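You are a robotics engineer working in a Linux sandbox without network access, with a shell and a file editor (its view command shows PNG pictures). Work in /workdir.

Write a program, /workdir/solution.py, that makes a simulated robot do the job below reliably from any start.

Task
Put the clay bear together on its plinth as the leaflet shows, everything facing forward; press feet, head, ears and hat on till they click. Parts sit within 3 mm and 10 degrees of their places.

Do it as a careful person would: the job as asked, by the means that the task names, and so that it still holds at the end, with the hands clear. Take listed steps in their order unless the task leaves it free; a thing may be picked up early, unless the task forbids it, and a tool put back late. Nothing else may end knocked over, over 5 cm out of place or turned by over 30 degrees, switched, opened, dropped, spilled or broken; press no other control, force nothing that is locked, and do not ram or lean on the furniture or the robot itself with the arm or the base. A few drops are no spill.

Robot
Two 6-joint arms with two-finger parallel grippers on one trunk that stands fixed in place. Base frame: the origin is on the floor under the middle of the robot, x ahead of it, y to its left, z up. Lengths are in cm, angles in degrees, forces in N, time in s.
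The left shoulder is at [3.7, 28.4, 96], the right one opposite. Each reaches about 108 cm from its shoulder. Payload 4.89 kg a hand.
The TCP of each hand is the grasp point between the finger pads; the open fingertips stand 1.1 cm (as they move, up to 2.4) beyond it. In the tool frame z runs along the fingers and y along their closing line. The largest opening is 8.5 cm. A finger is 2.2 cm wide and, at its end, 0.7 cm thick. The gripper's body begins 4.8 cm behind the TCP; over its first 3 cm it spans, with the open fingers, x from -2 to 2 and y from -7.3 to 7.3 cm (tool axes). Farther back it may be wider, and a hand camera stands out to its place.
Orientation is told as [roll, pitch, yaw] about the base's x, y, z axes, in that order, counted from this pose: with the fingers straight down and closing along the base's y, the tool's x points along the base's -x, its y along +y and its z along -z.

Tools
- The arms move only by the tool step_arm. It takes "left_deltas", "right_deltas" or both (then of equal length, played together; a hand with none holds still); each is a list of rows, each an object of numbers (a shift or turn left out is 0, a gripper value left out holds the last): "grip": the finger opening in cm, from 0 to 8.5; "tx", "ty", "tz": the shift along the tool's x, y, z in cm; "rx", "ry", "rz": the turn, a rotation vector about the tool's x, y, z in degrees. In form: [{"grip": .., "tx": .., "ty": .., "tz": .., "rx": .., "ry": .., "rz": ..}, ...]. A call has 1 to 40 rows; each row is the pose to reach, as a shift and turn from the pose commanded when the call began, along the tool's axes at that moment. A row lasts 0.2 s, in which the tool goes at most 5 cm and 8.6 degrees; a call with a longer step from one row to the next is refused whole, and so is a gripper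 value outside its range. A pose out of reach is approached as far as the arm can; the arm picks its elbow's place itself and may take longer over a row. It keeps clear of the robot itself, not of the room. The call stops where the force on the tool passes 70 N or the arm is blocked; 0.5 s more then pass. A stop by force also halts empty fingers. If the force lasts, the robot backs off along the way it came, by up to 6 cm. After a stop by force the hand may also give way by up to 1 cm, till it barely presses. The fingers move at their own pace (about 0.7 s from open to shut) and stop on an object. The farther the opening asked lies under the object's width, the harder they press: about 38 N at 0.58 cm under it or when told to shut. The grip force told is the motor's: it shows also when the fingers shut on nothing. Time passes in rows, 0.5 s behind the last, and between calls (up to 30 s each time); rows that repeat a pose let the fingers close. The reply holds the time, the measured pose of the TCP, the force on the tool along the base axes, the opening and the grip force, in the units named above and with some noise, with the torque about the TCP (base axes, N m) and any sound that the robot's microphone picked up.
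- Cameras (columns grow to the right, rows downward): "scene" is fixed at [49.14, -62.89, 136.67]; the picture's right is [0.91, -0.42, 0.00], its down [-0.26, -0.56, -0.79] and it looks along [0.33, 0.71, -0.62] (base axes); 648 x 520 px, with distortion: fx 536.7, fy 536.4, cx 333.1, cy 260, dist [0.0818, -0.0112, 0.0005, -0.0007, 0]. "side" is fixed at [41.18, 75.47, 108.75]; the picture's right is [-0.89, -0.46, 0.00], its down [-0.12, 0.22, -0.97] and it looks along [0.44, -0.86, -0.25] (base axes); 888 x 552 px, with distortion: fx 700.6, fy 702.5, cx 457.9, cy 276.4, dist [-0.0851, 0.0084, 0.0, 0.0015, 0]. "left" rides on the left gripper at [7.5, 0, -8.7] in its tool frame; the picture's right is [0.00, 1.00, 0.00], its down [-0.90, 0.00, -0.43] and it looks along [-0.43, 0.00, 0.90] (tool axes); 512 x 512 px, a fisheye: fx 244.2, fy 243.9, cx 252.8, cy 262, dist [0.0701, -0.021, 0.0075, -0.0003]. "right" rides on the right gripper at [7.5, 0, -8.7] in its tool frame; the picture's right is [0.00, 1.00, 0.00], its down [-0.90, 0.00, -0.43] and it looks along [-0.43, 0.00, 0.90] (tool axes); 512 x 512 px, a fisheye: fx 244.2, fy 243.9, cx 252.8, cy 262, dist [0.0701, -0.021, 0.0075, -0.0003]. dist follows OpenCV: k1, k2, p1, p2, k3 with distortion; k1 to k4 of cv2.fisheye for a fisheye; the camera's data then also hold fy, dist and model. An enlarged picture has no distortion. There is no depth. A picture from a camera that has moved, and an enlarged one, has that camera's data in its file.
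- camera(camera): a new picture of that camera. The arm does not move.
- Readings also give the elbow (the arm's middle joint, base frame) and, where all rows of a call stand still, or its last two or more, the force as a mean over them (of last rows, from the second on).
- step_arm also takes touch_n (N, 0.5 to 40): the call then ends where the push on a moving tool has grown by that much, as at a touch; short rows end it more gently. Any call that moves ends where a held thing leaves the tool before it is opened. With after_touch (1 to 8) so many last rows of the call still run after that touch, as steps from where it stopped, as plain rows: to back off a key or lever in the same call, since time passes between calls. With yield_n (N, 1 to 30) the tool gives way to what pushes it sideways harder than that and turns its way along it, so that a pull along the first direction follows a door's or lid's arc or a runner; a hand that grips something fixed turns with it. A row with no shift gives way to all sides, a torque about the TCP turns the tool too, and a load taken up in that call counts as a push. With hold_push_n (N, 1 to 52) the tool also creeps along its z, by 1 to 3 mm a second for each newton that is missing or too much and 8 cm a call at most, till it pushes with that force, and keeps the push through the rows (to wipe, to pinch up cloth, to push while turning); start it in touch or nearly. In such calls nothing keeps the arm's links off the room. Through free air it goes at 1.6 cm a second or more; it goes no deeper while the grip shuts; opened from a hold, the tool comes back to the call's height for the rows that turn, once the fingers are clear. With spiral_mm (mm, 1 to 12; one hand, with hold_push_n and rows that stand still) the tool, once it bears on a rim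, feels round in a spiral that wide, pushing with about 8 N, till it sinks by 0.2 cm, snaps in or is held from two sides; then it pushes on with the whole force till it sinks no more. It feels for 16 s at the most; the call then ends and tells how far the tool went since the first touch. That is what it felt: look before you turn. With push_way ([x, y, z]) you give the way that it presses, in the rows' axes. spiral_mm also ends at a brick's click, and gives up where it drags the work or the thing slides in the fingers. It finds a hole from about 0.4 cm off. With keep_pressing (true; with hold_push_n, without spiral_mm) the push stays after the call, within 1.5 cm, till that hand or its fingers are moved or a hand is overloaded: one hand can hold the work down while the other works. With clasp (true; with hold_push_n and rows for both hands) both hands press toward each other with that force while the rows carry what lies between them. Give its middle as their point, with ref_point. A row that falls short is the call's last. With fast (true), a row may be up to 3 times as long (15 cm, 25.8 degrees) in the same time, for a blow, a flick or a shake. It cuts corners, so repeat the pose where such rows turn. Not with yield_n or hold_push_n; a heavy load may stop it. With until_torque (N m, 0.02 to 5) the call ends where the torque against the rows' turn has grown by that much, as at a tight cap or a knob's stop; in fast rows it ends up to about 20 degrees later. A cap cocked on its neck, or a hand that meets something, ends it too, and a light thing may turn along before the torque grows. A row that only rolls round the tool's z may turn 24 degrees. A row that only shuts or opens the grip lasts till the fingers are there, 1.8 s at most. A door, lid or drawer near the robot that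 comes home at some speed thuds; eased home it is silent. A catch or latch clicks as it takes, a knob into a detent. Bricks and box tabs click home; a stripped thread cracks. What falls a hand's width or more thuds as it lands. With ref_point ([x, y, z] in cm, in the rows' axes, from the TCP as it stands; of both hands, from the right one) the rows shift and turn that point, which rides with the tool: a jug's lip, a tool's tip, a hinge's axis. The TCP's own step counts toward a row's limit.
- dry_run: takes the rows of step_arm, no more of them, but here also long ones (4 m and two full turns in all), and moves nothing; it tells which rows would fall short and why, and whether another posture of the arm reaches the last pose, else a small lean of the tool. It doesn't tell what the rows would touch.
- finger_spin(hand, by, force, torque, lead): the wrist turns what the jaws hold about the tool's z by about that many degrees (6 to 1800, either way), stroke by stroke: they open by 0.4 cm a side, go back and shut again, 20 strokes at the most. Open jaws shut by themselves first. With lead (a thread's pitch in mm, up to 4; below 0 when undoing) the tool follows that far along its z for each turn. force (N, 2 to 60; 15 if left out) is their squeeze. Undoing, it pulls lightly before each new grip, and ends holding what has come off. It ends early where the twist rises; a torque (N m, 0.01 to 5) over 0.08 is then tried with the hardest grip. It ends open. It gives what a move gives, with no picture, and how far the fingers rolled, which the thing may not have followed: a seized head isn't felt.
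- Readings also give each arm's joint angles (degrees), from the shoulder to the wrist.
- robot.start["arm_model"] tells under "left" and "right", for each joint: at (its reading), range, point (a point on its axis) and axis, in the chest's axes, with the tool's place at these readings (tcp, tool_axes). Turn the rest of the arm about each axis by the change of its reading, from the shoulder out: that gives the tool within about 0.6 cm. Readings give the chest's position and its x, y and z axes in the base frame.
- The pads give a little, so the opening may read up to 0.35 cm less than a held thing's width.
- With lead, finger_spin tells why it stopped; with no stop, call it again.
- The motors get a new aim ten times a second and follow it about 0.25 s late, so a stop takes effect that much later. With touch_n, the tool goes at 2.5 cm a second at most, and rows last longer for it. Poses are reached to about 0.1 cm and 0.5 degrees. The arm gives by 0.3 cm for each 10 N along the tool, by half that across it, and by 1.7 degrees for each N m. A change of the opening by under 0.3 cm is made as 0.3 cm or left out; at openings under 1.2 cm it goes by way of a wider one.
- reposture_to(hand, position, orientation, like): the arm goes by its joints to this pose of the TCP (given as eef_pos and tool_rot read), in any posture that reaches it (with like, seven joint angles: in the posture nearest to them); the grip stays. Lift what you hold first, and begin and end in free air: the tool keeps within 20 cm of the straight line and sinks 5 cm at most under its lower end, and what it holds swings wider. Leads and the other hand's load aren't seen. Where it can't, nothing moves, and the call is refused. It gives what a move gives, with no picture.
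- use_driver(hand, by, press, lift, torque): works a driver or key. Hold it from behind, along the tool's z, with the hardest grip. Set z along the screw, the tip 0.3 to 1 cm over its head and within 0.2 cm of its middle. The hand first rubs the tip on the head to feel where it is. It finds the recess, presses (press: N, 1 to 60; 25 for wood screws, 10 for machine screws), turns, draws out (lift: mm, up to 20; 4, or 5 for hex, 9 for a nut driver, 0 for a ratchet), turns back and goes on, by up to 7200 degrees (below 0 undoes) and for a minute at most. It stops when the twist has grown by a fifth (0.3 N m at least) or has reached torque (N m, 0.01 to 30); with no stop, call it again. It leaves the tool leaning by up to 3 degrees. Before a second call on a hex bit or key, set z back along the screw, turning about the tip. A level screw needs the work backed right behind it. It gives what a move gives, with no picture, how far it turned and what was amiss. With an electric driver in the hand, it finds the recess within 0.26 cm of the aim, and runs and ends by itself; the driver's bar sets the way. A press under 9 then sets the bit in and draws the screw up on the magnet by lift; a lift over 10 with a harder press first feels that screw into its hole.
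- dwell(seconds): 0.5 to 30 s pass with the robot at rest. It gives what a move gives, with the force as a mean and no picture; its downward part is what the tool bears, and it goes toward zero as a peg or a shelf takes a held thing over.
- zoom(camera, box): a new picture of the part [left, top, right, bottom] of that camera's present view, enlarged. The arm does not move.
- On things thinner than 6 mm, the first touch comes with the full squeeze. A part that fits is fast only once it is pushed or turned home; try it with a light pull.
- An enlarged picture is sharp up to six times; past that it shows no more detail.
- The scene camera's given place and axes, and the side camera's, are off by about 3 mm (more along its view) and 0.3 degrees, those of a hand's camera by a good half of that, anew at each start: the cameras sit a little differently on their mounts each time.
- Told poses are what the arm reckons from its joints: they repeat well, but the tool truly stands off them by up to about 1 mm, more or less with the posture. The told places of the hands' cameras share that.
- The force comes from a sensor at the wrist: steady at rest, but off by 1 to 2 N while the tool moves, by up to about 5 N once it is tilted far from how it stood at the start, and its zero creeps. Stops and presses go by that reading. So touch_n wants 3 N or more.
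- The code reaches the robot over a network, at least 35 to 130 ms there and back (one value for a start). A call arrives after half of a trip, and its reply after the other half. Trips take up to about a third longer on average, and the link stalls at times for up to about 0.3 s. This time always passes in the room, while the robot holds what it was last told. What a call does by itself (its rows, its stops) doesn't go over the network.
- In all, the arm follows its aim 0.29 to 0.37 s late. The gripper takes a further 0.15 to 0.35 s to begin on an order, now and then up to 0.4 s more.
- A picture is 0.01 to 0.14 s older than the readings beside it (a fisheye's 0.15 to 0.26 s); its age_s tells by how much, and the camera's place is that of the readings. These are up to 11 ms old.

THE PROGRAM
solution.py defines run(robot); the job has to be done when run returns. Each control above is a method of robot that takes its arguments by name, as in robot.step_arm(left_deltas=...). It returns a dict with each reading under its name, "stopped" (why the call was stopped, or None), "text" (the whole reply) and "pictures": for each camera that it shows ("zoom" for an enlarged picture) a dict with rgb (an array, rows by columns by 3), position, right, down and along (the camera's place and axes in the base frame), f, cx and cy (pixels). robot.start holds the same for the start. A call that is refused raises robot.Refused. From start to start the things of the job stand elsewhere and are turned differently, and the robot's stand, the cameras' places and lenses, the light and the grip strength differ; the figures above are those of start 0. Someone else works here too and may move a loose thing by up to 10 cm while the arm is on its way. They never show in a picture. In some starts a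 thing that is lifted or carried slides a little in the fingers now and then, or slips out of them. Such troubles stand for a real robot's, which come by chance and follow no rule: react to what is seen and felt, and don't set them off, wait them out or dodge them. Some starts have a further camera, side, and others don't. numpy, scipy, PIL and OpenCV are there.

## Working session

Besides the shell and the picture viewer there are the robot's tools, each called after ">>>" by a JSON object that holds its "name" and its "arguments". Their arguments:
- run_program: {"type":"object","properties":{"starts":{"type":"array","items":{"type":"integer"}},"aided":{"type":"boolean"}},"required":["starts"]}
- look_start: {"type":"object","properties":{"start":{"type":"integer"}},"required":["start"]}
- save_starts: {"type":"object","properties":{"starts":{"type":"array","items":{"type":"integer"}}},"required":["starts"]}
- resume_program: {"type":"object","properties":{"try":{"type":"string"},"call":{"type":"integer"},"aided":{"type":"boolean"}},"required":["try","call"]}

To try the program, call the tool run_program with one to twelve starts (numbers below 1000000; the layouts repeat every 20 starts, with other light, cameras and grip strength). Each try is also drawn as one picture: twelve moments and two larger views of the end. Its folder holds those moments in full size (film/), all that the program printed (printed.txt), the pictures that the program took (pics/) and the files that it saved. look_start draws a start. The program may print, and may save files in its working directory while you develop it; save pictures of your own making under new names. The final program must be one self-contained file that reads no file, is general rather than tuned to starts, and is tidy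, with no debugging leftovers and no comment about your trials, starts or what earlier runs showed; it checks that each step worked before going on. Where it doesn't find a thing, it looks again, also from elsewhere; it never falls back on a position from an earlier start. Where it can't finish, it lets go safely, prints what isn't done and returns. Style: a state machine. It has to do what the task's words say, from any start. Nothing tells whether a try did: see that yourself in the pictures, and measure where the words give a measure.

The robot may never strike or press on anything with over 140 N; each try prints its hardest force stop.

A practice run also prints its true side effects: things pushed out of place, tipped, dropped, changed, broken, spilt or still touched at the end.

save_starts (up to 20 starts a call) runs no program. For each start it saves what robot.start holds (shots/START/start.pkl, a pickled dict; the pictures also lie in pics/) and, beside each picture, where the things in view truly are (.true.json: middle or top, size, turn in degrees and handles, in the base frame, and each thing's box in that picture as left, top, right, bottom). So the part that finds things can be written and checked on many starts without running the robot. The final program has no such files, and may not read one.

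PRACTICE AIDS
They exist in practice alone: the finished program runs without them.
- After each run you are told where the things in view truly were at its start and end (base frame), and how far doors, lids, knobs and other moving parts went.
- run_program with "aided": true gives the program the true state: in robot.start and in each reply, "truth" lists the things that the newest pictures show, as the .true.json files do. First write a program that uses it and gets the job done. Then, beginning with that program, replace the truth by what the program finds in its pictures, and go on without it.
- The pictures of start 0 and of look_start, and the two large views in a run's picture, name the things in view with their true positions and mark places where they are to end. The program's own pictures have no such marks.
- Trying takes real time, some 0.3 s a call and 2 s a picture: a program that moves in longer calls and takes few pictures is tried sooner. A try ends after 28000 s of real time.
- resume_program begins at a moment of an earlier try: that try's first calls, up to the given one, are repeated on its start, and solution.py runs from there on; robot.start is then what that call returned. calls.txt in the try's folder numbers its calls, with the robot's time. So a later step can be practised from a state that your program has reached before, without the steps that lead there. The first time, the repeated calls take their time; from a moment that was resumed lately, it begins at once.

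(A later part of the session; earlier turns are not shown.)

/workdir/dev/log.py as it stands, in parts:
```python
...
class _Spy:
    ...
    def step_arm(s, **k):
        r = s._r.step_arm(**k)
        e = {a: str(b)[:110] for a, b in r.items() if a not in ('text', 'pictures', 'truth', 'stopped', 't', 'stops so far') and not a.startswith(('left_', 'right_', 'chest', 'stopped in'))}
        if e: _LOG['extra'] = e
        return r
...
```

```bash
cd /workdir && git add -A >/dev/null 2>&1; git commit -qm "planner, job" ; sed -i "s/'stopped in'))}/'stopped in', 'left joints', 'right joints'))}/" dev/log.py; cat > dev/pr.sh <<'EOF'
#!/bin/bash
# pr.sh RUN FROM TO
sed -e 's/{"\(left\|right\) joints allow[^}]*}//' -e 's/stopped in row \([0-9]*\) (\(left\|right\) hand): the force on the tool changed by as muc.*/TOUCH row \1/' -e 's/^    //' -e 's/, /,/g' /workdir/runs/$1*/printed.txt | sed -n "$2,$3p" | cut -c1-175
EOF
chmod +x dev/pr.sh; dev/pr.sh 008 1 190
```

```text
[survey] real 0s
l 7 rows  t=2.1 p=[62.01,20.06,106.01] F=[-1.2,-0.6,-1.0] w=8.51 sq=0.2  
r 10 rows  t=4.8 p=[61.99,-20.04,105.99] F=[-0.5,-1.4,0.5] w=8.51 sq=0.0  
fit#0 find_figure plinth v[0,1] a=0.38 d=[0.15,0.48,-0.98] r=[-0.3,0.2,-0.2] at [67.13,-4.55,73.01] yaw -0.2
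fit#1 fit_figure plinth v[2,3] a=0.27 d=[0.06,0.19,-0.02] r=[-0.5,0.3,2.5] at [67.17,-4.4,72.99] yaw -89.5
fit#2 fit_figure plinth v[2,3] a=0.35 d=[-0.11,0.04,0.12] r=[-0.0,-0.3,7.0] at [67.05,-4.5,73.14] yaw 11.0
fit#3 fit_figure plinth v[2,3] a=0.29 d=[-0.04,0.07,0.05] r=[0.0,-0.1,6.5] at [67.1,-4.47,73.06] yaw 176.5
fit#4 fit_figure plinth v[2,3] a=0.32 d=[-0.1,0.03,0.14] r=[0.1,-0.1,1.0] at [67.05,-4.51,73.15] yaw 17.0
fit#5 fit_figure plinth v[2,3] a=0.29 d=[-0.01,0.08,0.02] r=[0.2,-0.1,12.8] at [67.13,-4.46,73.03] yaw 170.8
fit#6 find_figure plinth v[0,1] a=0.00 d=[0.0,0.0,0.0] r=[0.0,0.0,0.0] at [77.0,-33.0,71.99] yaw 0.0
fit#7 fit_figure plinth v[4,5] a=0.02 d=[0.22,-0.73,-0.8] r=[-0.0,-0.0,-3.0] at [77.22,-33.73,71.19] yaw -137.0
fit#8 fit_figure plinth v[4,5] a=0.00 d=[0.0,0.0,0.0] r=[0.0,0.0,0.0] at [77.0,-33.0,71.99] yaw -154.0
fit#9 fit_figure plinth v[4,5] a=0.03 d=[0.55,-0.78,-0.87] r=[-0.0,-0.0,7.0] at [77.55,-33.78,71.12] yaw -173.0
fit#10 fit_figure plinth v[4,5] a=0.00 d=[0.0,0.0,0.0] r=[0.0,0.0,0.0] at [77.0,-33.0,71.99] yaw -122.0
fit#11 fit_figure plinth v[4,5] a=0.04 d=[0.22,-0.71,-0.76] r=[0.0,0.1,0.4] at [77.21,-33.7,71.23] yaw -167.6
fit#12 fit_figure plinth v[4,5] a=0.02 d=[0.17,-0.71,-0.86] r=[0.0,0.0,-6.9] at [77.17,-33.7,71.13] yaw -74.9
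survey: the plinth is not in sight
[recover] real 9s
[survey] real 9s
fit#13 find_figure plinth v[6,7] a=0.30 d=[0.07,0.42,-0.93] r=[-0.2,-0.1,-0.2] at [67.08,-4.6,73.06] yaw -0.2
fit#14 fit_figure plinth v[8,9] a=0.27 d=[0.12,0.25,-0.08] r=[-0.4,0.3,2.1] at [67.17,-4.39,72.97] yaw -89.9
fit#15 fit_figure plinth v[8,9] a=0.33 d=[-0.05,0.09,0.09] r=[-0.0,-0.2,6.7] at [67.04,-4.5,73.14] yaw 12.7
fit#16 fit_figure plinth v[8,9] a=0.33 d=[-0.01,0.12,0.05] r=[-0.1,-0.1,11.0] at [67.07,-4.48,73.1] yaw 179.0
fit#17 find_figure plinth v[6,7] a=0.00 d=[0.0,0.0,0.0] r=[0.0,0.0,0.0] at [77.0,-33.0,71.99] yaw 0.0
fit#18 fit_figure plinth v[10,11] a=0.00 d=[0.0,0.0,0.0] r=[0.0,0.0,0.0] at [77.0,-33.0,71.99] yaw -134.0
fit#19 fit_figure plinth v[10,11] a=0.02 d=[0.01,-0.82,-0.77] r=[-0.0,0.1,-3.2] at [77.01,-33.82,71.22] yaw -157.2
fit#20 fit_figure plinth v[10,11] a=0.03 d=[0.32,-0.72,-0.77] r=[-0.0,0.0,5.8] at [77.32,-33.72,71.22] yaw -174.2
fit#21 fit_figure plinth v[10,11] a=0.00 d=[0.0,0.0,0.0] r=[0.0,0.0,0.0] at [77.0,-33.0,71.99] yaw -122.0
fit#22 fit_figure plinth v[10,11] a=0.03 d=[0.22,-0.7,-0.74] r=[-0.0,0.1,0.6] at [77.22,-33.71,71.25] yaw -167.4
fit#23 fit_figure plinth v[10,11] a=0.00 d=[0.0,0.0,0.0] r=[0.0,0.0,0.0] at [77.0,-33.0,71.99] yaw -68.0
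survey: the plinth is not in sight
[recover] real 15s
[survey] real 15s
l 6 rows  t=9.7 p=[51.99,23.98,106.01] F=[-0.9,-0.3,-0.7] w=8.51 sq=0.1  
r 6 rows  t=11.6 p=[51.98,-24.02,106.02] F=[-0.4,-0.9,0.0] w=8.51 sq=0.1  
fit#24 find_figure plinth v[12,13] a=0.50 d=[0.19,0.38,-0.84] r=[-0.4,0.1,-0.1] at [67.19,-4.66,73.15] yaw -0.1
fit#25 fit_figure plinth v[14,15] a=0.32 d=[0.09,0.26,0.03] r=[-0.2,-0.1,1.8] at [67.29,-4.42,73.18] yaw -90.2
fit#26 fit_figure plinth v[14,15] a=0.30 d=[0.02,0.17,0.06] r=[0.2,-0.3,-7.5] at [67.24,-4.47,73.21] yaw 8.5
fit#27 fit_figure plinth v[14,15] a=0.37 d=[0.02,0.2,0.04] r=[-0.0,-0.3,4.8] at [67.24,-4.46,73.19] yaw 172.8
fit#28 fit_figure plinth v[14,15] a=0.31 d=[-0.0,0.17,0.09] r=[-0.0,-0.3,4.1] at [67.21,-4.49,73.24] yaw -31.9
fit#29 fit_figure plinth v[14,15] a=0.26 d=[0.18,0.17,0.03] r=[0.3,0.4,-13.0] at [67.33,-4.46,73.18] yaw -9.0
fit#30 fit_figure plinth v[14,15] a=0.30 d=[0.01,0.2,0.05] r=[-0.0,-0.4,-8.3] at [67.23,-4.47,73.2] yaw 83.7
fit#31 find_figure plinth v[12,13] a=0.00 d=[0.0,0.0,0.0] r=[0.0,0.0,0.0] at [78.0,-34.0,71.99] yaw 0.0
fit#32 fit_figure plinth v[16,17] a=0.00 d=[0.0,0.0,0.0] r=[0.0,0.0,0.0] at [78.0,-34.0,71.99] yaw -170.0
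fit#33 fit_figure plinth v[16,17] a=0.00 d=[0.0,0.0,0.0] r=[0.0,0.0,0.0] at [78.0,-34.0,71.99] yaw -152.0
fit#34 fit_figure plinth v[16,17] a=0.00 d=[0.0,0.0,0.0] r=[0.0,0.0,0.0] at [78.0,-34.0,71.99] yaw 178.0
fit#35 fit_figure plinth v[16,17] a=0.04 d=[-0.1,-0.25,-0.18] r=[-0.1,-0.0,-2.0] at [77.9,-34.26,71.81] yaw -142.0
fit#36 fit_figure plinth v[16,17] a=0.00 d=[0.0,0.0,0.0] r=[0.0,0.0,0.0] at [78.0,-34.0,71.99] yaw 126.0
fit#37 fit_figure plinth v[16,17] a=0.03 d=[-0.05,-0.22,-0.15] r=[-0.1,-0.0,-6.1] at [77.96,-34.23,71.84] yaw 143.9
survey: the plinth is not in sight
[recover] real 25s
[survey] real 25s
l 10 rows  t=15.8 p=[71.98,23.95,106.03] F=[-0.5,-0.1,-0.5] w=8.51 sq=0.1  
r 10 rows  t=18.5 p=[71.97,-24.0,106.06] F=[-1.0,-1.0,0.3] w=8.51 sq=0.1  
fit#38 find_figure plinth v[18,19] a=0.48 d=[0.21,0.39,-0.71] r=[-0.3,0.5,-0.1] at [67.16,-4.64,73.28] yaw -0.1
fit#39 fit_figure plinth v[20,21] a=0.38 d=[-0.02,0.13,0.09] r=[-0.5,0.1,1.9] at [67.13,-4.56,73.37] yaw -90.1
fit#40 fit_figure plinth v[20,21] a=0.29 d=[0.04,0.13,0.07] r=[-0.5,0.1,-7.7] at [67.18,-4.55,73.36] yaw -21.7
fit#41 fit_figure plinth v[20,21] a=0.32 d=[0.01,0.14,0.08] r=[-0.6,0.1,11.1] at [67.16,-4.55,73.36] yaw -148.9
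fit#42 fit_figure plinth v[20,21] a=0.38 d=[0.0,0.14,0.08] r=[-0.6,0.1,7.6] at [67.15,-4.55,73.37] yaw -108.4
fit#43 fit_figure plinth v[20,21] a=0.37 d=[-0.05,0.14,0.09] r=[-0.6,-0.2,-2.0] at [67.12,-4.55,73.37] yaw -132.0
fit#44 fit_figure plinth v[20,21] a=0.35 d=[0.0,0.14,0.08] r=[-0.6,0.0,-3.9] at [67.16,-4.55,73.36] yaw -107.9
fit#45 find_leaflets leaflet v[18,19] a=0.70 d=[-0.15,0.59,0.13] r=[-0.1,0.1,-0.7] at [86.81,4.64,73.52] yaw -86.7
fit#46 find_leaflets leaflet v[18,19] a=0.53 d=[0.04,-1.4,0.01] r=[-0.4,0.3,1.2] at [86.97,-75.64,73.42] yaw -88.8
identify red [56.7,14.9,74.4] v[22,23] -> ('body',False,[57.3,15.6,76.3],[-0.0,-0.0,-1.0],-59)
identify red [74.7,-32.2,74.4] v[24] -> ('head',False,[74.1,-29.4,76.0],[-0.0,-0.0,-1.0],-147)
identify blue [49.3,-1.1,74.4] v[] -> None
identify red [47.1,7.1,74.4] v[] -> None
identify yellow [51.7,-10.6,74.4] v[25] -> ('hat',True,[51.8,-9.8,74.0],[-0.0,1.0,0.2],8)
identify red [53.3,-19.0,74.4] v[26] -> ('foot',False,[53.4,-19.1,74.3],[-0.0,-0.0,-1.0],-124)
identify red [80.0,3.0,74.4] v[27,28] -> ('arm',True,[79.7,3.7,75.2],[0.0,0.0,-1.0],125)
identify red [66.7,25.7,74.4] v[29,30] -> ('arm',True,[66.7,25.8,75.3],[-0.0,-0.0,-1.0],-74)
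identify red [68.0,7.4,74.4] v[31,32] -> ('ear',True,[68.2,6.8,73.9],[-0.0,1.0,0.0],108)
identify red [65.0,-20.0,74.4] v[33,34] -> ('ear',True,[65.4,-20.5,73.9],[-0.0,1.0,0.0],-128)
[examine] real 44s
r 18 rows  t=26.2 p=[44.03,-42.06,108.03] F=[-0.3,-0.9,-0.1] w=8.51 sq=0.1  
l 13 rows  t=29.5 p=[50.86,14.66,88.31] F=[-1.0,-0.8,-0.9] w=8.51 sq=0.0  
identify red [57.3,15.6,76.3] v[22,23,35] -> ('body',True,[57.3,15.8,76.5],[-0.0,0.0,-1.0],-59)
[examine] real 49s
l 17 rows  t=33.9 p=[43.94,41.98,107.98] F=[-0.3,0.0,-1.1] w=8.51 sq=0.1  
r 20 rows  t=38.6 p=[69.97,-24.61,87.88] F=[-0.7,-0.3,0.5] w=8.51 sq=0.1  
identify red [74.1,-29.4,76.0] v[24,36] -> ('head',True,[73.8,-29.4,76.1],[-0.0,-0.0,-1.0],-147)
[examine] real 56s
r 11 rows  t=41.7 p=[47.84,-15.81,86.25] F=[0.4,-1.1,0.1] w=8.51 sq=0.0  
identify red [53.4,-19.1,74.3] v[26,37] -> ('foot',True,[53.1,-19.2,74.4],[-0.0,0.0,-1.0],-122)
[examine] real 59s
r 8 rows  t=44.2 p=[42.86,-0.05,86.42] F=[-0.3,-0.9,0.3] w=8.51 sq=0.1  
identify blue [49.3,-1.1,74.4] v[38] -> ('collar',True,[49.4,-1.7,73.8],[-0.0,0.0,-1.0],64)
[examine] real 62s
r 24 rows  t=49.9 p=[43.8,-41.99,107.88] F=[-0.5,-0.9,-0.5] w=8.51 sq=0.0  
l 19 rows  t=54.4 p=[40.66,8.25,86.32] F=[-1.5,0.2,-1.0] w=8.51 sq=0.2  
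identify red [47.1,7.1,74.4] v[39] -> ('foot',True,[47.1,7.3,74.7],[-0.0,0.0,-1.0],-110)
[examine] real 69s
[calibrate] real 69s
l 15 rows  t=58.2 p=[67.62,-4.53,89.35] F=[-0.7,0.5,-0.6] w=8.51 sq=0.0  
l 14 rows  t=61.8 p=[65.0,1.19,91.78] F=[0.1,0.4,-1.3] w=8.51 sq=0.0  
l 22 rows  t=66.9 p=[59.87,-10.65,93.05] F=[-0.9,-0.7,-1.0] w=8.51 sq=0.1  
fit#47 <genexpr> plinth v[40] a=0.54 d=[-0.01,0.02,0.0] r=[-0.0,-0.2,0.4] at [66.91,-3.95,73.43] yaw -31.1
fit#48 <genexpr> plinth v[41] a=0.61 d=[-0.01,-0.0,0.01] r=[-0.0,-0.0,0.8] at [66.91,-3.97,73.44] yaw -30.6
fit#49 <genexpr> plinth v[42] a=0.43 d=[0.01,0.0,-0.05] r=[0.1,-0.2,0.1] at [66.94,-3.96,73.37] yaw -31.4
l 34 rows  t=74.7 p=[43.78,41.95,107.81] F=[-0.4,0.4,-1.2] w=8.51 sq=0.0  
r 27 rows  t=80.8 p=[67.37,-4.0,89.28] F=[-0.2,-0.4,0.1] w=8.51 sq=0.0  
r 14 rows  t=84.3 p=[64.77,-9.7,91.76] F=[-0.4,-1.4,-0.8] w=8.51 sq=0.1  
r 22 rows  t=89.5 p=[59.57,2.16,93.14] F=[-0.1,-0.8,0.0] w=8.51 sq=0.0  
fit#50 <genexpr> plinth v[43] a=0.74 d=[-0.03,-0.01,-0.02] r=[0.0,-0.1,-0.1] at [66.82,-4.17,73.3] yaw -90.6
fit#51 <genexpr> plinth v[44] a=0.65 d=[0.02,0.0,-0.01] r=[0.1,-0.0,-0.1] at [66.85,-4.16,73.31] yaw -90.7
fit#52 <genexpr> plinth v[45] a=0.67 d=[0.0,0.0,0.01] r=[-0.0,-0.0,0.0] at [66.84,-4.17,73.34] yaw -90.6
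  level 73.376 ['[0.05,0.08,0.24] r[0.6,0.0,-0.0]','[0.35,0.13,-0.11] r[0.4,-0.0,-0.1]']
[choose] real 102s
  PLAN left foot right from [53.0,-19.2,74.4] cost 0.6 w 2.6 lean 0/0 tip [0.0,0.0,0.15]
[approach] real 102s
r 16 rows  t=94.4 p=[53.11,-19.15,81.92] F=[0.2,0.0,0.6] w=3.68 sq=0.1  
fit#53 approach foot v[46] a=0.81 d=[0.05,0.4,0.03] r=[-0.0,-0.0,-0.0] at [53.08,-18.76,73.41] yaw -121.6
[grasp] real 105s
r 15 rows {'touch_n': 4} t=98.8 p=[53.03,-18.76,75.95] F=[-0.4,0.1,0.2] w=3.68 sq=0.0  
r 1 rows  t=100.3 p=[53.03,-18.75,75.95] F=[-0.1,-0.1,0.2] w=2.6 sq=37.8  
fit#54 grasp foot v[47] a=0.71 d=[0.01,-0.08,-0.02] r=[0.0,0.0,0.2] at [53.1,-18.84,73.39] yaw -121.4
r 6 rows  t=102.3 p=[53.03,-18.73,78.97] F=[-1.0,-0.5,-0.9] w=2.6 sq=37.9  
[align] real 112s
r 14 rows  t=105.9 p=[68.76,-6.31,86.43] F=[-0.6,-0.7,-0.7] w=2.6 sq=37.9  
fit#55 feel_hold foot v[48] a=0.74 d=[0.07,-0.05,0.03] r=[-0.3,0.5,0.3] at [68.77,-6.41,83.84] yaw -91.1
fit#56 fit_figure plinth v[48] a=0.70 d=[-0.05,0.05,-0.04] r=[-0.2,0.0,-0.2] at [66.78,-4.13,73.34] yaw -90.8
r 19 rows  t=110.5 p=[62.83,-6.24,78.79] F=[-0.3,-0.3,-0.1] w=2.6 sq=38.0  
fit#57 feel_hold foot v[49] a=0.40 d=[0.08,-0.07,0.08] r=[0.7,0.7,-0.1] at [62.84,-6.38,76.15] yaw -90.4
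fit#58 fit_figure plinth v[48,49] a=0.61 d=[0.05,0.04,0.01] r=[-0.5,0.6,-0.0] at [66.78,-4.14,73.38] yaw -90.8
[insert] real 122s
r 3 rows  t=111.9 p=[62.84,-6.25,78.79] F=[-0.4,-0.8,0.3] w=2.6 sq=38.1  
r 12 rows {'touch_n': 7} t=114.0 p=[62.71,-6.12,78.45] F=[-0.1,0.0,1.6] w=2.6 sq=37.9 TOUCH row 7
  depth 0.07 to_go 0.65 beside 0.10 turned 0.2
r 4 rows  t=115.5 p=[62.64,-6.19,78.75] F=[-0.5,-0.6,-0.4] w=2.6 sq=38.1  
r 12 rows {'touch_n': 7} t=117.6 p=[62.64,-6.18,78.47] F=[-0.2,-0.3,1.6] w=2.6 sq=38.4 TOUCH row 7
  depth 0.05 to_go 0.67 beside 0.13 turned 0.2
r 4 rows  t=119.1 p=[62.88,-6.28,78.76] F=[0.0,-0.2,-0.8] w=2.6 sq=37.6  
r 12 rows {'touch_n': 7} t=122.0 p=[62.98,-6.21,77.89] F=[-0.3,-0.7,1.9] w=2.6 sq=37.3 TOUCH row 12
  depth 0.63 to_go 0.09 beside 0.21 turned 0.3
[seat] real 132s
  depth 0.63 to_go 0.09 beside 0.21 turned 0.3
  depth 0.63 to_go 0.09 beside 0.21 turned 0.3
[press] real 132s
r 16 rows {'touch_n': 18} t=124.5 p=[62.98,-6.18,77.78] F=[-0.8,-1.1,1.4] w=2.6 sq=37.8 TOUCH row 10
[release] real 134s
r 1 rows  t=126.2 p=[62.98,-6.18,77.77] F=[-0.1,-0.7,0.2] w=3.13 sq=0.1  
r 14 rows {'touch_n': 8} t=129.7 p=[63.05,-6.14,83.79] F=[0.0,-0.1,-0.5] w=3.13 sq=0.0  
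[inspect] real 137s
fit#59 fit_figure plinth v[50] a=0.63 d=[0.05,0.04,-0.01] r=[-0.2,0.3,0.8] at [66.81,-4.11,73.37] yaw -90.0
fit#60 <genexpr> foot v[50] a=0.68 d=[-0.0,-0.0,0.02] r=[-0.2,-0.1,-0.4] at [62.9,-6.31,75.21] yaw -90.4
fit#61 <genexpr> foot v[50] a=0.68 d=[-0.0,-0.0,0.02] r=[-0.2,-0.1,-0.4] at [62.9,-6.31,75.21] yaw -90.4
  judge left foot [0.02,0.01,0.49]
the left foot is on
[choose] real 138s
  PLAN right foot right from [47.1,7.3,74.4] cost 0.4 w 2.6 lean 0/0 tip [0.0,0.0,0.15]
[approach] real 139s
r 13 rows  t=133.5 p=[47.08,7.25,81.86] F=[-0.4,0.0,0.7] w=3.63 sq=0.1  
fit#62 approach foot v[51] a=0.00 d=[0.0,0.0,0.0] r=[0.0,0.0,0.0] at [47.08,7.25,73.38] yaw -109.9
fit#63 approach foot v[51] a=0.00 d=[0.0,0.0,0.0] r=[0.0,0.0,0.0] at [47.08,7.25,73.38] yaw -109.9
approach: the foot is no longer as it lay
[recover] real 143s
r 1 rows  t=134.8 p=[47.08,7.25,81.86] F=[-0.5,-0.1,0.7] w=4.65 sq=0.1  
r 10 rows {'touch_n': 8} t=137.5 p=[47.05,7.22,85.92] F=[0.2,-0.6,-0.4] w=4.65 sq=0.0  
[survey] real 145s
r 15 rows  t=141.3 p=[61.96,-20.03,106.0] F=[-0.6,-0.3,0.1] w=8.51 sq=0.0  
l 16 rows  t=145.2 p=[62.01,20.01,105.94] F=[-0.5,0.0,-0.8] w=8.51 sq=0.1  
fit#64 find_figure plinth v[52,53] a=0.40 d=[0.0,-0.23,-0.18] r=[-0.5,0.1,-0.1] at [66.99,-4.28,73.2] yaw -0.1
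fit#65 fit_figure plinth v[54,55] a=0.30 d=[0.03,0.2,-0.11] r=[-1.0,-0.1,1.0] at [67.03,-4.16,73.26] yaw -88.9
fit#66 fit_figure plinth v[54,55] a=0.29 d=[0.02,0.21,-0.09] r=[-0.9,-0.3,3.0] at [67.04,-4.15,73.29] yaw -89.0
fit#67 fit_figure plinth v[54,55] a=0.18 d=[-0.01,0.19,-0.04] r=[-0.6,-0.6,4.8] at [67.03,-4.14,73.34] yaw -103.2
fit#68 fit_figure plinth v[54,55] a=0.20 d=[-0.12,0.1,-0.19] r=[-0.2,0.4,4.7] at [66.83,-4.19,73.19] yaw 174.7
fit#69 fit_figure plinth v[54,55] a=0.16 d=[0.05,0.07,-0.23] r=[-0.1,0.1,4.2] at [67.03,-4.22,73.14] yaw -37.8
fit#70 fit_figure plinth v[54,55] a=0.16 d=[0.03,0.1,-0.2] r=[-0.4,-0.1,14.7] at [67.04,-4.21,73.18] yaw 30.7
fit#71 fit_figure plinth v[54,55] a=0.19 d=[0.03,0.05,-0.22] r=[-0.1,0.0,-1.4] at [67.02,-4.23,73.15] yaw 156.6
fit#72 find_figure plinth v[52,53] a=0.09 d=[0.05,0.15,-0.17] r=[-0.1,0.0,0.0] at [55.05,12.14,73.2] yaw 0.0
fit#73 fit_figure plinth v[56,57] a=0.02 d=[-0.02,-0.27,-0.1] r=[-0.0,0.1,-1.1] at [55.02,11.86,73.28] yaw -91.1
fit#74 fit_figure plinth v[56,57] a=0.03 d=[0.04,0.07,0.05] r=[-0.1,-0.0,0.9] at [55.08,12.2,73.42] yaw 140.9
fit#75 fit_figure plinth v[56,57] a=0.02 d=[-0.03,0.01,-0.06] r=[-0.0,0.1,4.0] at [55.0,12.15,73.31] yaw 156.0
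fit#76 fit_figure plinth v[56,57] a=0.00 d=[0.0,0.0,0.0] r=[0.0,0.0,0.0] at [55.05,12.14,73.38] yaw -168.0
fit#77 fit_figure plinth v[56,57] a=0.03 d=[0.01,-0.27,-0.02] r=[-0.1,0.1,2.0] at [55.04,11.86,73.35] yaw -178.0
fit#78 fit_figure plinth v[56,57] a=0.00 d=[0.0,0.0,0.0] r=[0.0,0.0,0.0] at [55.05,12.14,73.38] yaw -54.0
fit#79 fit_figure plinth v[56,57] a=0.00 d=[0.0,0.0,0.0] r=[0.0,0.0,0.0] at [55.05,12.14,73.38] yaw -42.0
fit#80 find_figure plinth v[52,53] a=0.00 d=[0.0,0.0,0.0] r=[0.0,0.0,0.0] at [74.0,-32.0,73.38] yaw 0.0
fit#81 fit_figure plinth v[58,59] a=0.02 d=[-0.83,0.44,0.01] r=[-0.0,0.0,-3.0] at [73.17,-31.56,73.38] yaw -93.0
fit#82 fit_figure plinth v[58,59] a=0.00 d=[0.0,0.0,0.0] r=[0.0,0.0,0.0] at [74.0,-32.0,73.38] yaw -168.0
fit#83 fit_figure plinth v[58,59] a=0.02 d=[-0.05,-0.27,-0.12] r=[-0.1,0.0,-1.9] at [73.95,-32.27,73.26] yaw 154.1
fit#84 fit_figure plinth v[58,59] a=0.00 d=[0.0,0.0,0.0] r=[0.0,0.0,0.0] at [74.0,-32.0,73.38] yaw 176.0
fit#85 fit_figure plinth v[58,59] a=0.00 d=[0.0,0.0,0.0] r=[0.0,0.0,0.0] at [74.0,-32.0,73.38] yaw -148.0
fit#86 fit_figure plinth v[58,59] a=0.00 d=[0.0,0.0,0.0] r=[0.0,0.0,0.0] at [74.0,-32.0,73.38] yaw 122.0
fit#87 fit_figure plinth v[58,59] a=0.00 d=[0.0,0.0,0.0] r=[0.0,0.0,0.0] at [74.0,-32.0,73.38] yaw 134.0
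survey: the plinth is not in sight
[recover] real 158s
[survey] real 158s
l 6 rows  t=149.0 p=[51.93,23.98,106.0] F=[-0.6,0.0,-1.1] w=8.51 sq=0.0  
r 6 rows  t=150.9 p=[51.96,-24.02,106.01] F=[0.0,-1.4,0.3] w=8.51 sq=0.1  bash: git: command not found
```

View /workdir/runs/008_start1/film.png

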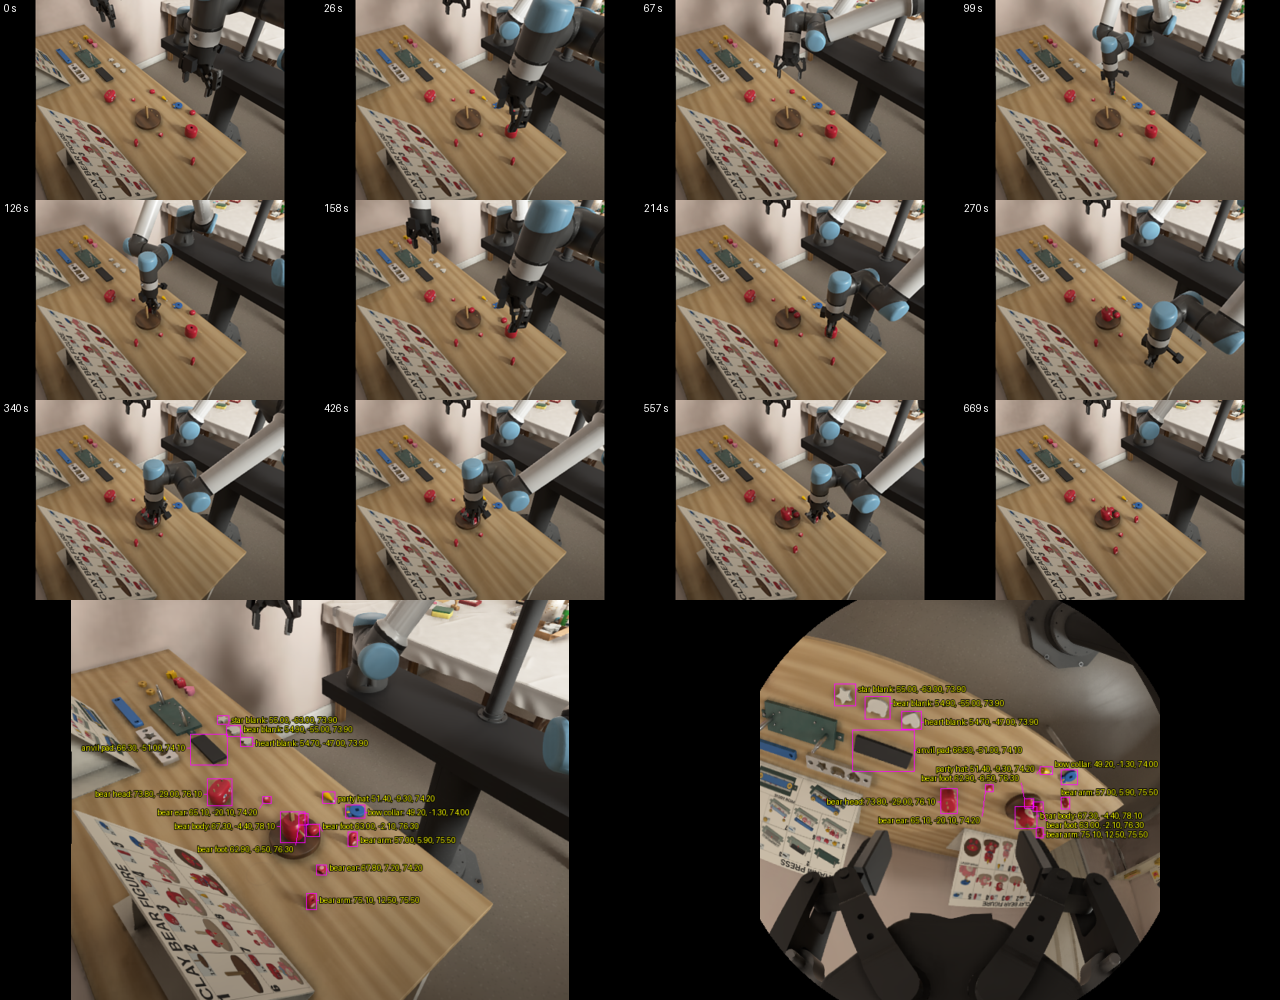

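```bash
cd /workdir && wc -l src/*.py && cat src/a_geometry.py src/b_shapes.py
```

```text
   112 src/a_geometry.py
   293 src/b_shapes.py
    99 src/c_robot_model.py
   262 src/d_vision.py
   198 src/e_finding.py
   101 src/f_hand.py
    87 src/g_room.py
   378 src/h_planner.py
   507 src/i_job.py
  2037 total
"""Put the clay bear together on its plinth, in the order of the leaflet.

Every part has a measured 3D shape.  Its pose, on the table, in the fingers or on
the figure, comes from fitting that shape's outline to the hand cameras' pictures.
A planner picks the arm, the grip and a free way; a state machine runs the steps.

Lengths are in cm, angles in degrees unless a name says otherwise, poses are 4x4.
A part's own frame has x across, -y to its front and z up from its underside.
"""
import copy
import itertools
from dataclasses import dataclass
from enum import Enum

import cv2
import numpy as np
from scipy.ndimage import gaussian_filter1d
from scipy.spatial import ConvexHull
from scipy.spatial.distance import cdist
from scipy.spatial.transform import Rotation

# ------------------------------------------------------------------ geometry

X, Y, Z = np.eye(3)


def rotation(vector_rad):
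    return cv2.Rodrigues(np.asarray(vector_rad, float))[0]


def rotation_vector(R):
    return Rotation.from_matrix(R[:3, :3]).as_rotvec()


def turn(axis, degrees):
    return rotation(np.radians(degrees) * np.asarray(axis, float))


def pose(R=None, at=(0, 0, 0)):
    T = np.eye(4)
    if R is not None:
        T[:3, :3] = R
    T[:3, 3] = at
    return T


def inverse(T):
    return pose(T[:3, :3].T, -T[:3, :3].T @ T[:3, 3])


def apply(T, points):
    return np.asarray(points) @ T[:3, :3].T + T[:3, 3]


def shifted(T, by):
    return pose(T[:3, :3], T[:3, 3] + by)


def backed(T, cm):
    """A pose of the tool, drawn back along its fingers."""
    return shifted(T, -cm * T[:3, 2])


def turned(T, R, about):
    return pose(R @ T[:3, :3], about + R @ (T[:3, 3] - about))


def length(v):
    return float(np.linalg.norm(v))


def unit(v):
    return np.asarray(v, float) / (length(v) + 1e-12)


def angle(a, b):
    return float(np.degrees(np.arccos(np.clip(unit(a) @ unit(b), -1, 1))))


def twist(A, B):
    """The angle of the turn that takes pose A to pose B."""
    return float(np.degrees(np.arccos(np.clip((np.sum(A[:3, :3] * B[:3, :3]) - 1) / 2, -1, 1))))


def aligning(a, b):
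    """The shortest turn that takes direction a to direction b."""
    return turn(unit(np.cross(a, b)), angle(a, b))


def between(A, B, share):
    R = A[:3, :3] @ rotation(share * rotation_vector(A[:3, :3].T @ B[:3, :3]))
    return pose(R, A[:3, 3] + share * (B[:3, 3] - A[:3, 3]))


def distance(A, B):
    return length(A[:3, 3] - B[:3, 3])


def straight(A, B, cm):
    """The poses on the line from A to B, at most so many cm apart."""
    n = int(max(distance(A, B) / cm, twist(A, B) / 5)) + 1
    return [between(A, B, (i + 1) / n) for i in range(n)]


def heading(degrees):
    return turn(Z, degrees)[:, 0]


def bearing(v):
    return float(np.degrees(np.arctan2(v[1], v[0])))


# -------------------------------------------------------------------- shapes

class Solid:
    """A convex piece.  Its ink names the colour channel in which it stands out."""

    def __init__(self, ink, points):
        self.ink, self.points = ink, np.asarray(points, float)
        self.planes = np.unique(ConvexHull(self.points).equations.round(5), axis=0)
        self.centre = (self.points.min(0) + self.points.max(0)) / 2
        self.radius = float(np.linalg.norm(self.points - self.centre, axis=1).max())

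    def moved(self, T):
        return Solid(self.ink, apply(T, self.points))

    def hides(self, points, eye, shrink):
        """Which points have this piece between them and the eye."""
        rays = eye - points
        off = np.linalg.norm(np.cross(self.centre - points, rays), axis=1)
        near = off < (self.radius + 0.1) * np.linalg.norm(rays, axis=1)
        hidden = np.zeros(len(points), bool)
        if near.any():
            height = points[near] @ self.planes[:, :3].T + self.planes[:, 3] + shrink
            rate = rays[near] @ self.planes[:, :3].T + 1e-12
            meet = -height / rate
            hidden[near] = np.where(rate < 0, meet, 0).max(1) < np.where(rate > 0, meet, 1).min(1)
        return hidden

    def skin(self, step):
        """Points spread over the surface, about a step apart."""
        corners = self.points[ConvexHull(self.points).simplices]
        found = []
        for a, b, c in corners:
            n = int(max(length(b - a), length(c - a), length(c - b)) / step * 1.5) + 1
            i, j = np.triu_indices(n + 1)
            found.append(a + np.outer(i, b - a) / n + np.outer(n - j, c - a) / n)
        found = np.vstack(found)
        return found[np.unique((found / step).round(), axis=0, return_index=True)[1]]


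@dataclass
class Mark:
    """A painted patch or the mouth of a hole: its rim, and points inside with their areas."""
    ink: str
    painted: bool
    rim: np.ndarray
    rim_normals: np.ndarray
    inside: np.ndarray
    inside_normals: np.ndarray
    areas: np.ndarray


class Shape:
    def __init__(self, solids, marks=(), step=0.25):
        self.solids, self.marks = solids, list(marks)
        self.points = np.vstack([s.points for s in solids])
        self.centre = (self.points.min(0) + self.points.max(0)) / 2
        self.radius = float(np.linalg.norm(self.points - self.centre, axis=1).max())
        self.skin = np.vstack([s.skin(step) for s in solids])
        self.corners = self.points[ConvexHull(self.points).vertices]
        self.sparse = self.skin[np.unique((self.skin / 0.9).round(), axis=0, return_index=True)[1]]

    def unpainted(self):
        shape = copy.copy(self)
        shape.marks = [mark for mark in self.marks if not mark.painted]
        return shape


def oval(a, b, power, sides):
    t = np.arange(sides) * 2 * np.pi / sides
    r = (abs(np.cos(t)) ** power + abs(np.sin(t)) ** power) ** (-1 / power)
    return np.c_[a * r * np.cos(t), b * r * np.sin(t)]


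def loft(a, b, power, profile, sides=40):
    """A rounded-oval section, scaled at each height as the profile's (z, scale) pairs say."""
    section = oval(a, b, power, sides)
    return np.vstack([np.c_[section * scale, np.full(sides, z)] for z, scale in profile])


def block(centre, half, yaw=0):
    return np.array(list(itertools.product((-1, 1), repeat=3))) * half @ turn(Z, yaw).T + centre


def peg(radius, height):
    return loft(radius, radius, 2, [(0, 1), (height - 0.08, 1), (height, 1 - 0.06 / radius)], 20)


def patch(solid, facing, across, z, half_across, half_z, painted=True):
    """An elliptic mark on the side of the solid that faces this way."""
    facing = np.asarray(facing, float)
    side = abs(np.cross(Z, facing))
    planes = solid.planes[solid.planes[:, :3] @ facing > 0.01]

    def onto(flat):
        base = np.outer(flat[:, 0] + across, side) + np.outer(flat[:, 1] + z, Z)
        out = -(base @ planes[:, :3].T + planes[:, 3]) / (planes[:, :3] @ facing)
        return base + np.outer(out.min(1) + 0.012, facing), planes[out.argmin(1), :3]

    rim = oval(half_across, half_z, 2, 28)
    inside, normals = onto(np.vstack([rim[::2] * 0.8, rim[::3] * 0.5, rim[::7] * 0.2]))
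    areas = np.pi * half_across * half_z / len(inside) / np.maximum(normals @ facing, 0.4)
    return Mark("-red", painted, *onto(rim), inside, normals, areas)


def mouth(ink, outline, z, facing):
    """The mouth of a hole in a flat top or underside."""
    rim = np.c_[outline, np.full(len(outline), z)]
    normals = np.tile(facing, (len(rim), 1))
    areas = np.full(len(rim), ConvexHull(outline).volume / len(rim))
    return Mark(ink, False, rim, normals, rim * (0.6, 0.6, 1), normals, areas)


PLINTH_RADIUS, PLINTH_TOP, POST_TOP, POST_Y = 6.4, 1.8, 10.3, 0.4
FOOT_PEG, FOOT_PEG_HEIGHT = (2.2, -3.92), 0.72
BODY_HEIGHT, BODY_SIDE, DOWEL_Z, DOWEL_END = 5.6, 2.8, 4.1, 4.8
ARM_HOLE_Z, ARM_HALF = 2.8, 0.7
COLLAR_HEIGHT, HEAD_HEIGHT, HEAD_PEG_X, HEAD_PEG_HEIGHT = 0.9, 4.6, 2.1, 0.69
LEAFLET_HALF, LEAFLET_SLOPE = 21, np.array([0, 13.5, 26.45])


def make_shapes():
    square = np.array([(-0.48, -0.48), (0.48, -0.48), (0.48, 0.48), (-0.48, 0.48)])
    post = np.vstack([block((0, POST_Y, z), (half, half, 0))
                      for z, half in ((PLINTH_TOP, 0.45), (POST_TOP - 0.2, 0.45), (POST_TOP, 0.31))])
    disc = loft(PLINTH_RADIUS, PLINTH_RADIUS, 2,
                [(0, 0.975), (0.16, 1), (PLINTH_TOP - 0.16, 1), (PLINTH_TOP, 0.975)], 80)
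    plinth = Shape([Solid("-light", disc), Solid("any", post)]
                   + [Solid("light", peg(0.28, FOOT_PEG_HEIGHT) + (s * FOOT_PEG[0], FOOT_PEG[1], PLINTH_TOP))
                      for s in (-1, 1)], step=0.35)

    lump = Solid("red", loft(1.3, 1.6, 2.38, [
        (0, 0.9), (0.08, 0.965), (0.21, 1), (0.95, 1), (1.2, 0.977), (1.45, 0.9), (1.65, 0.776),
        (1.8, 0.626), (1.9, 0.47), (1.96, 0.31), (2, 0.08)]))
    foot = Shape([lump], [patch(lump, -Y, 0, 0.61, 0.505, 0.365), patch(lump, -Y, 0, 1.315, 0.18, 0.19),
                          patch(lump, -Y, -0.54, 1.165, 0.18, 0.19), patch(lump, -Y, 0.54, 1.165, 0.18, 0.19),
                          mouth("-red", oval(0.31, 0.31, 2, 20), 0, -Z)])

    trunk = Solid("red", loft(BODY_SIDE, 2.4, 2.32, [(0, 0.825), (1, 1), (4.63, 0.993), (BODY_HEIGHT, 0.757)], 56))
    dowels = [Solid("any", peg(0.28, DOWEL_END - 2.75) @ turn(Y, 90 * s).T + (2.75 * s, 0, DOWEL_Z)) for s in (-1, 1)]
    body = Shape([trunk] + dowels, [patch(trunk, -Y, 0, 2.555, 2.015, 2.07),
                                    mouth("-red", square, BODY_HEIGHT, Z), mouth("-red", square, 0, -Z)], step=0.3)

    limb = Solid("red", loft(0.71, 1.15, 2.97, [
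        (0, 0.8), (0.1, 0.95), (0.3, 0.995), (0.6, 1), (3, 0.92), (3.3, 0.885), (3.55, 0.783),
        (3.75, 0.616), (3.85, 0.46), (3.9, 0.22)]))
    arm = Shape([limb], [patch(limb, s * X, 0, 0.91, 0.6, 0.57) for s in (-1, 1)]
                + [patch(limb, s * X, 0, ARM_HOLE_Z, 0.355, 0.355, painted=False) for s in (-1, 1)])

    ring = loft(2.1, 2.1, 2, [(0, 0.94), (0.13, 1), (0.77, 1), (COLLAR_HEIGHT, 0.94)], 56)
    collar = Shape([Solid("blue", ring), Solid("yellow", block((0, -2.56, 0.45), (0.31, 0.39, 0.25)))]
                   + [Solid("blue", block((0.93 * s, -2.33, 0.45), (0.57, 0.4, 0.38), -5.4 * s)) for s in (-1, 1)],
                   [mouth("-blue", square, COLLAR_HEIGHT, Z), mouth("-blue", square, 0, -Z)])

    skull = Solid("red", loft(3.5, 2.3, 2.8, [
        (0, 0.635), (0.04, 0.724), (0.16, 0.815), (0.36, 0.892), (0.61, 0.95), (0.9, 0.987), (1.22, 1),
        (3.76, 1), (3.99, 0.992), (4.19, 0.97), (4.36, 0.934), (4.49, 0.886), (4.57, 0.83), (HEAD_HEIGHT, 0.764)], 56))
    head = Shape([skull] + [Solid("-red", peg(0.25, HEAD_PEG_HEIGHT) + (s * HEAD_PEG_X, 0, HEAD_HEIGHT))
                            for s in (-1, 0, 1)],
                 [patch(skull, -Y, 1.31 * s, 2.75, 0.745, 0.47) for s in (-1, 1)]
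                 + [patch(skull, -Y, 2.025 * s, 1.61, 0.49, 0.39) for s in (-1, 1)]
                 + [mouth("-red", square, 0, -Z)], step=0.3)

    lobe = Solid("red", loft(0.985, 0.67, 2.47, [
        (0, 0.935), (0.95, 1), (1.25, 0.975), (1.5, 0.875), (1.68, 0.742), (1.83, 0.563), (1.93, 0.37), (1.98, 0.17)]))
    ear = Shape([lobe], [patch(lobe, -Y, 0, 0.945, 0.54, 0.558), mouth("-red", oval(0.28, 0.28, 2, 20), 0, -Z)], step=0.2)

    t = np.linspace(0.15, np.pi - 0.15, 8)
    hat = Shape([Solid("yellow", loft(0.9, 0.9, 2, [(0, 1), (1.03, 1), (3.05, 0.195)], 36)),
                 Solid("-yellow", loft(0.415, 0.415, 2, np.c_[3.3 - 0.415 * np.cos(t), np.sin(t)], 16))],
                [mouth("-yellow", oval(0.28, 0.28, 2, 20), 0, -Z)], step=0.2)

    board = block((0, 0.1, 0), (LEAFLET_HALF, 0.1, 0))
    leaflet = Shape([Solid("any", np.vstack([board, board + LEAFLET_SLOPE]))], step=1.2)
    return dict(plinth=plinth, foot=foot, body=body, arm=arm, collar=collar, head=head, ear=ear, hat=hat,
                leaflet=leaflet)


SHAPES = make_shapes()


@dataclass(eq=False)
class Thing:
    kind: str
    pose: np.ndarray
    shape: Shape = None
    sure: bool = False

    def __post_init__(self):
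        self.shape = self.shape or SHAPES[self.kind]

    @property
    def centre(self):
        return apply(self.pose, self.shape.centre)

    @property
    def corners(self):
        return apply(self.pose, self.shape.corners)

    def at(self, T):
        return Thing(self.kind, T, self.shape, self.sure)


def without(things, one):
    return [thing for thing in things if thing is not one]


@dataclass(frozen=True, eq=False)
class Slot:
    """A peg on a parent: its root, the way a part goes onto it, its length, and the mouth of the part's hole."""
    name: str
    kind: str
    parent: str
    root: tuple
    way: np.ndarray
    travel: float
    clicks: bool
    mouth: tuple = (0, 0, 0)

    @property
    def seat(self):
        return pose(None, np.subtract(self.root, self.mouth))

    @property
    def tip(self):
        return self.root - self.travel * self.way


def leaflet_steps():
    """The slots in the leaflet's order.  Left and right are the bear's own."""
    sides = (("left", 1), ("right", -1))

    def on_post(kind, z, clicks=False):
        return [Slot(kind, kind, "plinth", (0, POST_Y, z), -Z, POST_TOP - z, clicks)]

    def on_head(name, kind, x):
        return Slot(name, kind, "head", (x, 0, HEAD_HEIGHT), -Z, HEAD_PEG_HEIGHT, True)

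    return ([Slot(side + " foot", "foot", "plinth", (s * FOOT_PEG[0], FOOT_PEG[1], PLINTH_TOP), -Z,
                  FOOT_PEG_HEIGHT, True) for side, s in sides]
            + on_post("body", PLINTH_TOP)
            + [Slot(side + " arm", "arm", "body", (s * BODY_SIDE, 0, DOWEL_Z), -s * X, DOWEL_END - BODY_SIDE,
                    False, (-s * ARM_HALF, 0, ARM_HOLE_Z)) for side, s in sides]
            + on_post("collar", PLINTH_TOP + BODY_HEIGHT)
            + on_post("head", PLINTH_TOP + BODY_HEIGHT + COLLAR_HEIGHT, clicks=True)
            + [on_head(side + " ear", "ear", s * HEAD_PEG_X) for side, s in sides]
            + [on_head("hat", "hat", 0)])


SLOTS = {slot.name: slot for slot in leaflet_steps()}
COLOURS = dict(foot="red", body="red", arm="red", head="red", ear="red", collar="blue", hat="yellow")
FRONTED = ("foot", "body", "head", "ear")

# The directions in a part that can point down when it lies about, the likeliest first.
HAT_FLANK = turn(X, 12) @ Y
RESTS = dict(foot=(-Z, Z, X, -X, Y, -Y), body=(-Z, Z, Y, -Y), arm=(-Z, X, Y), head=(-Z, Y, -Y, X, -X, Z),
             ear=(Y, -Y, -Z, X, -X), collar=(-Z,), hat=(HAT_FLANK, Y, -Z))

# Those on which it is safe to lay it down.
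STEADY = dict(foot=(-Z, X, -X), body=(-Z, Y, -Y), arm=(-Z, X), head=(-Z, Y, -Y), ear=(-Z, Y), collar=(-Z,),
              hat=(-Z, HAT_FLANK))

# The turns that leave a part looking the same.
HALF_TURN = pose(turn(Z, 180))
SYMMETRIES = {kind: [np.eye(4)] for kind in COLOURS}
SYMMETRIES["arm"] = [np.eye(4), HALF_TURN]
SYMMETRIES["hat"] = [pose(turn(Z, a)) for a in range(0, 360, 90)]

# How a part can be held: the closing axis, the width, and the heights on its axis that the pads should cover.
GRIPS = dict(foot=[(X, 2.6, (0.5, 0.75, 0.95)), (Y, 3.2, (0.5, 0.75, 0.95))],
             body=[(Y, 4.8, (3.1, 3.8, 4.5)), (X, 5.6, (1.4, 2.0, 2.6))],
             arm=[(Y, 2.25, (1.8, 2.3, 2.8)), (X, 1.4, (1.8, 2.3, 2.8))],
             collar=[(X, 4.2, (0.45, 0.6, 0.75))],
             head=[(Y, 4.6, (2.2, 2.9, 3.6)), (X, 7.0, (1.8, 2.5, 3.2))],
             ear=[(X, 1.97, (0.85, 1.0, 1.15)), (Y, 1.34, (0.85, 1.0, 1.15))],
             hat=[(X, 1.8, (0.5, 0.75, 1.0))])


def resting(kind, down, yaw, x, y, level):
    """A part that lies on a level with this direction of it down and its middle over x, y."""
    shape = SHAPES[kind]
    R = turn(Z, yaw) @ (turn(X, 180) if down @ Z > 0.99 else aligning(down, -Z))
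    middle = R @ shape.centre
    return Thing(kind, pose(R, (x - middle[0], y - middle[1], level - (shape.corners @ R[2]).min())))


def settled(thing, level):
    """A part that is let go on a level, once it has tipped onto its nearest side."""
    down = min(RESTS.get(thing.kind, [-Z]), key=lambda down: thing.pose[2, :3] @ down)
    pivot = thing.corners[thing.corners[:, 2].argmin()]
    thing = thing.at(turned(thing.pose, aligning(thing.pose[:3, :3] @ down, -Z), pivot))
    return thing.at(shifted(thing.pose, (level - thing.corners[:, 2].min()) * Z))
```

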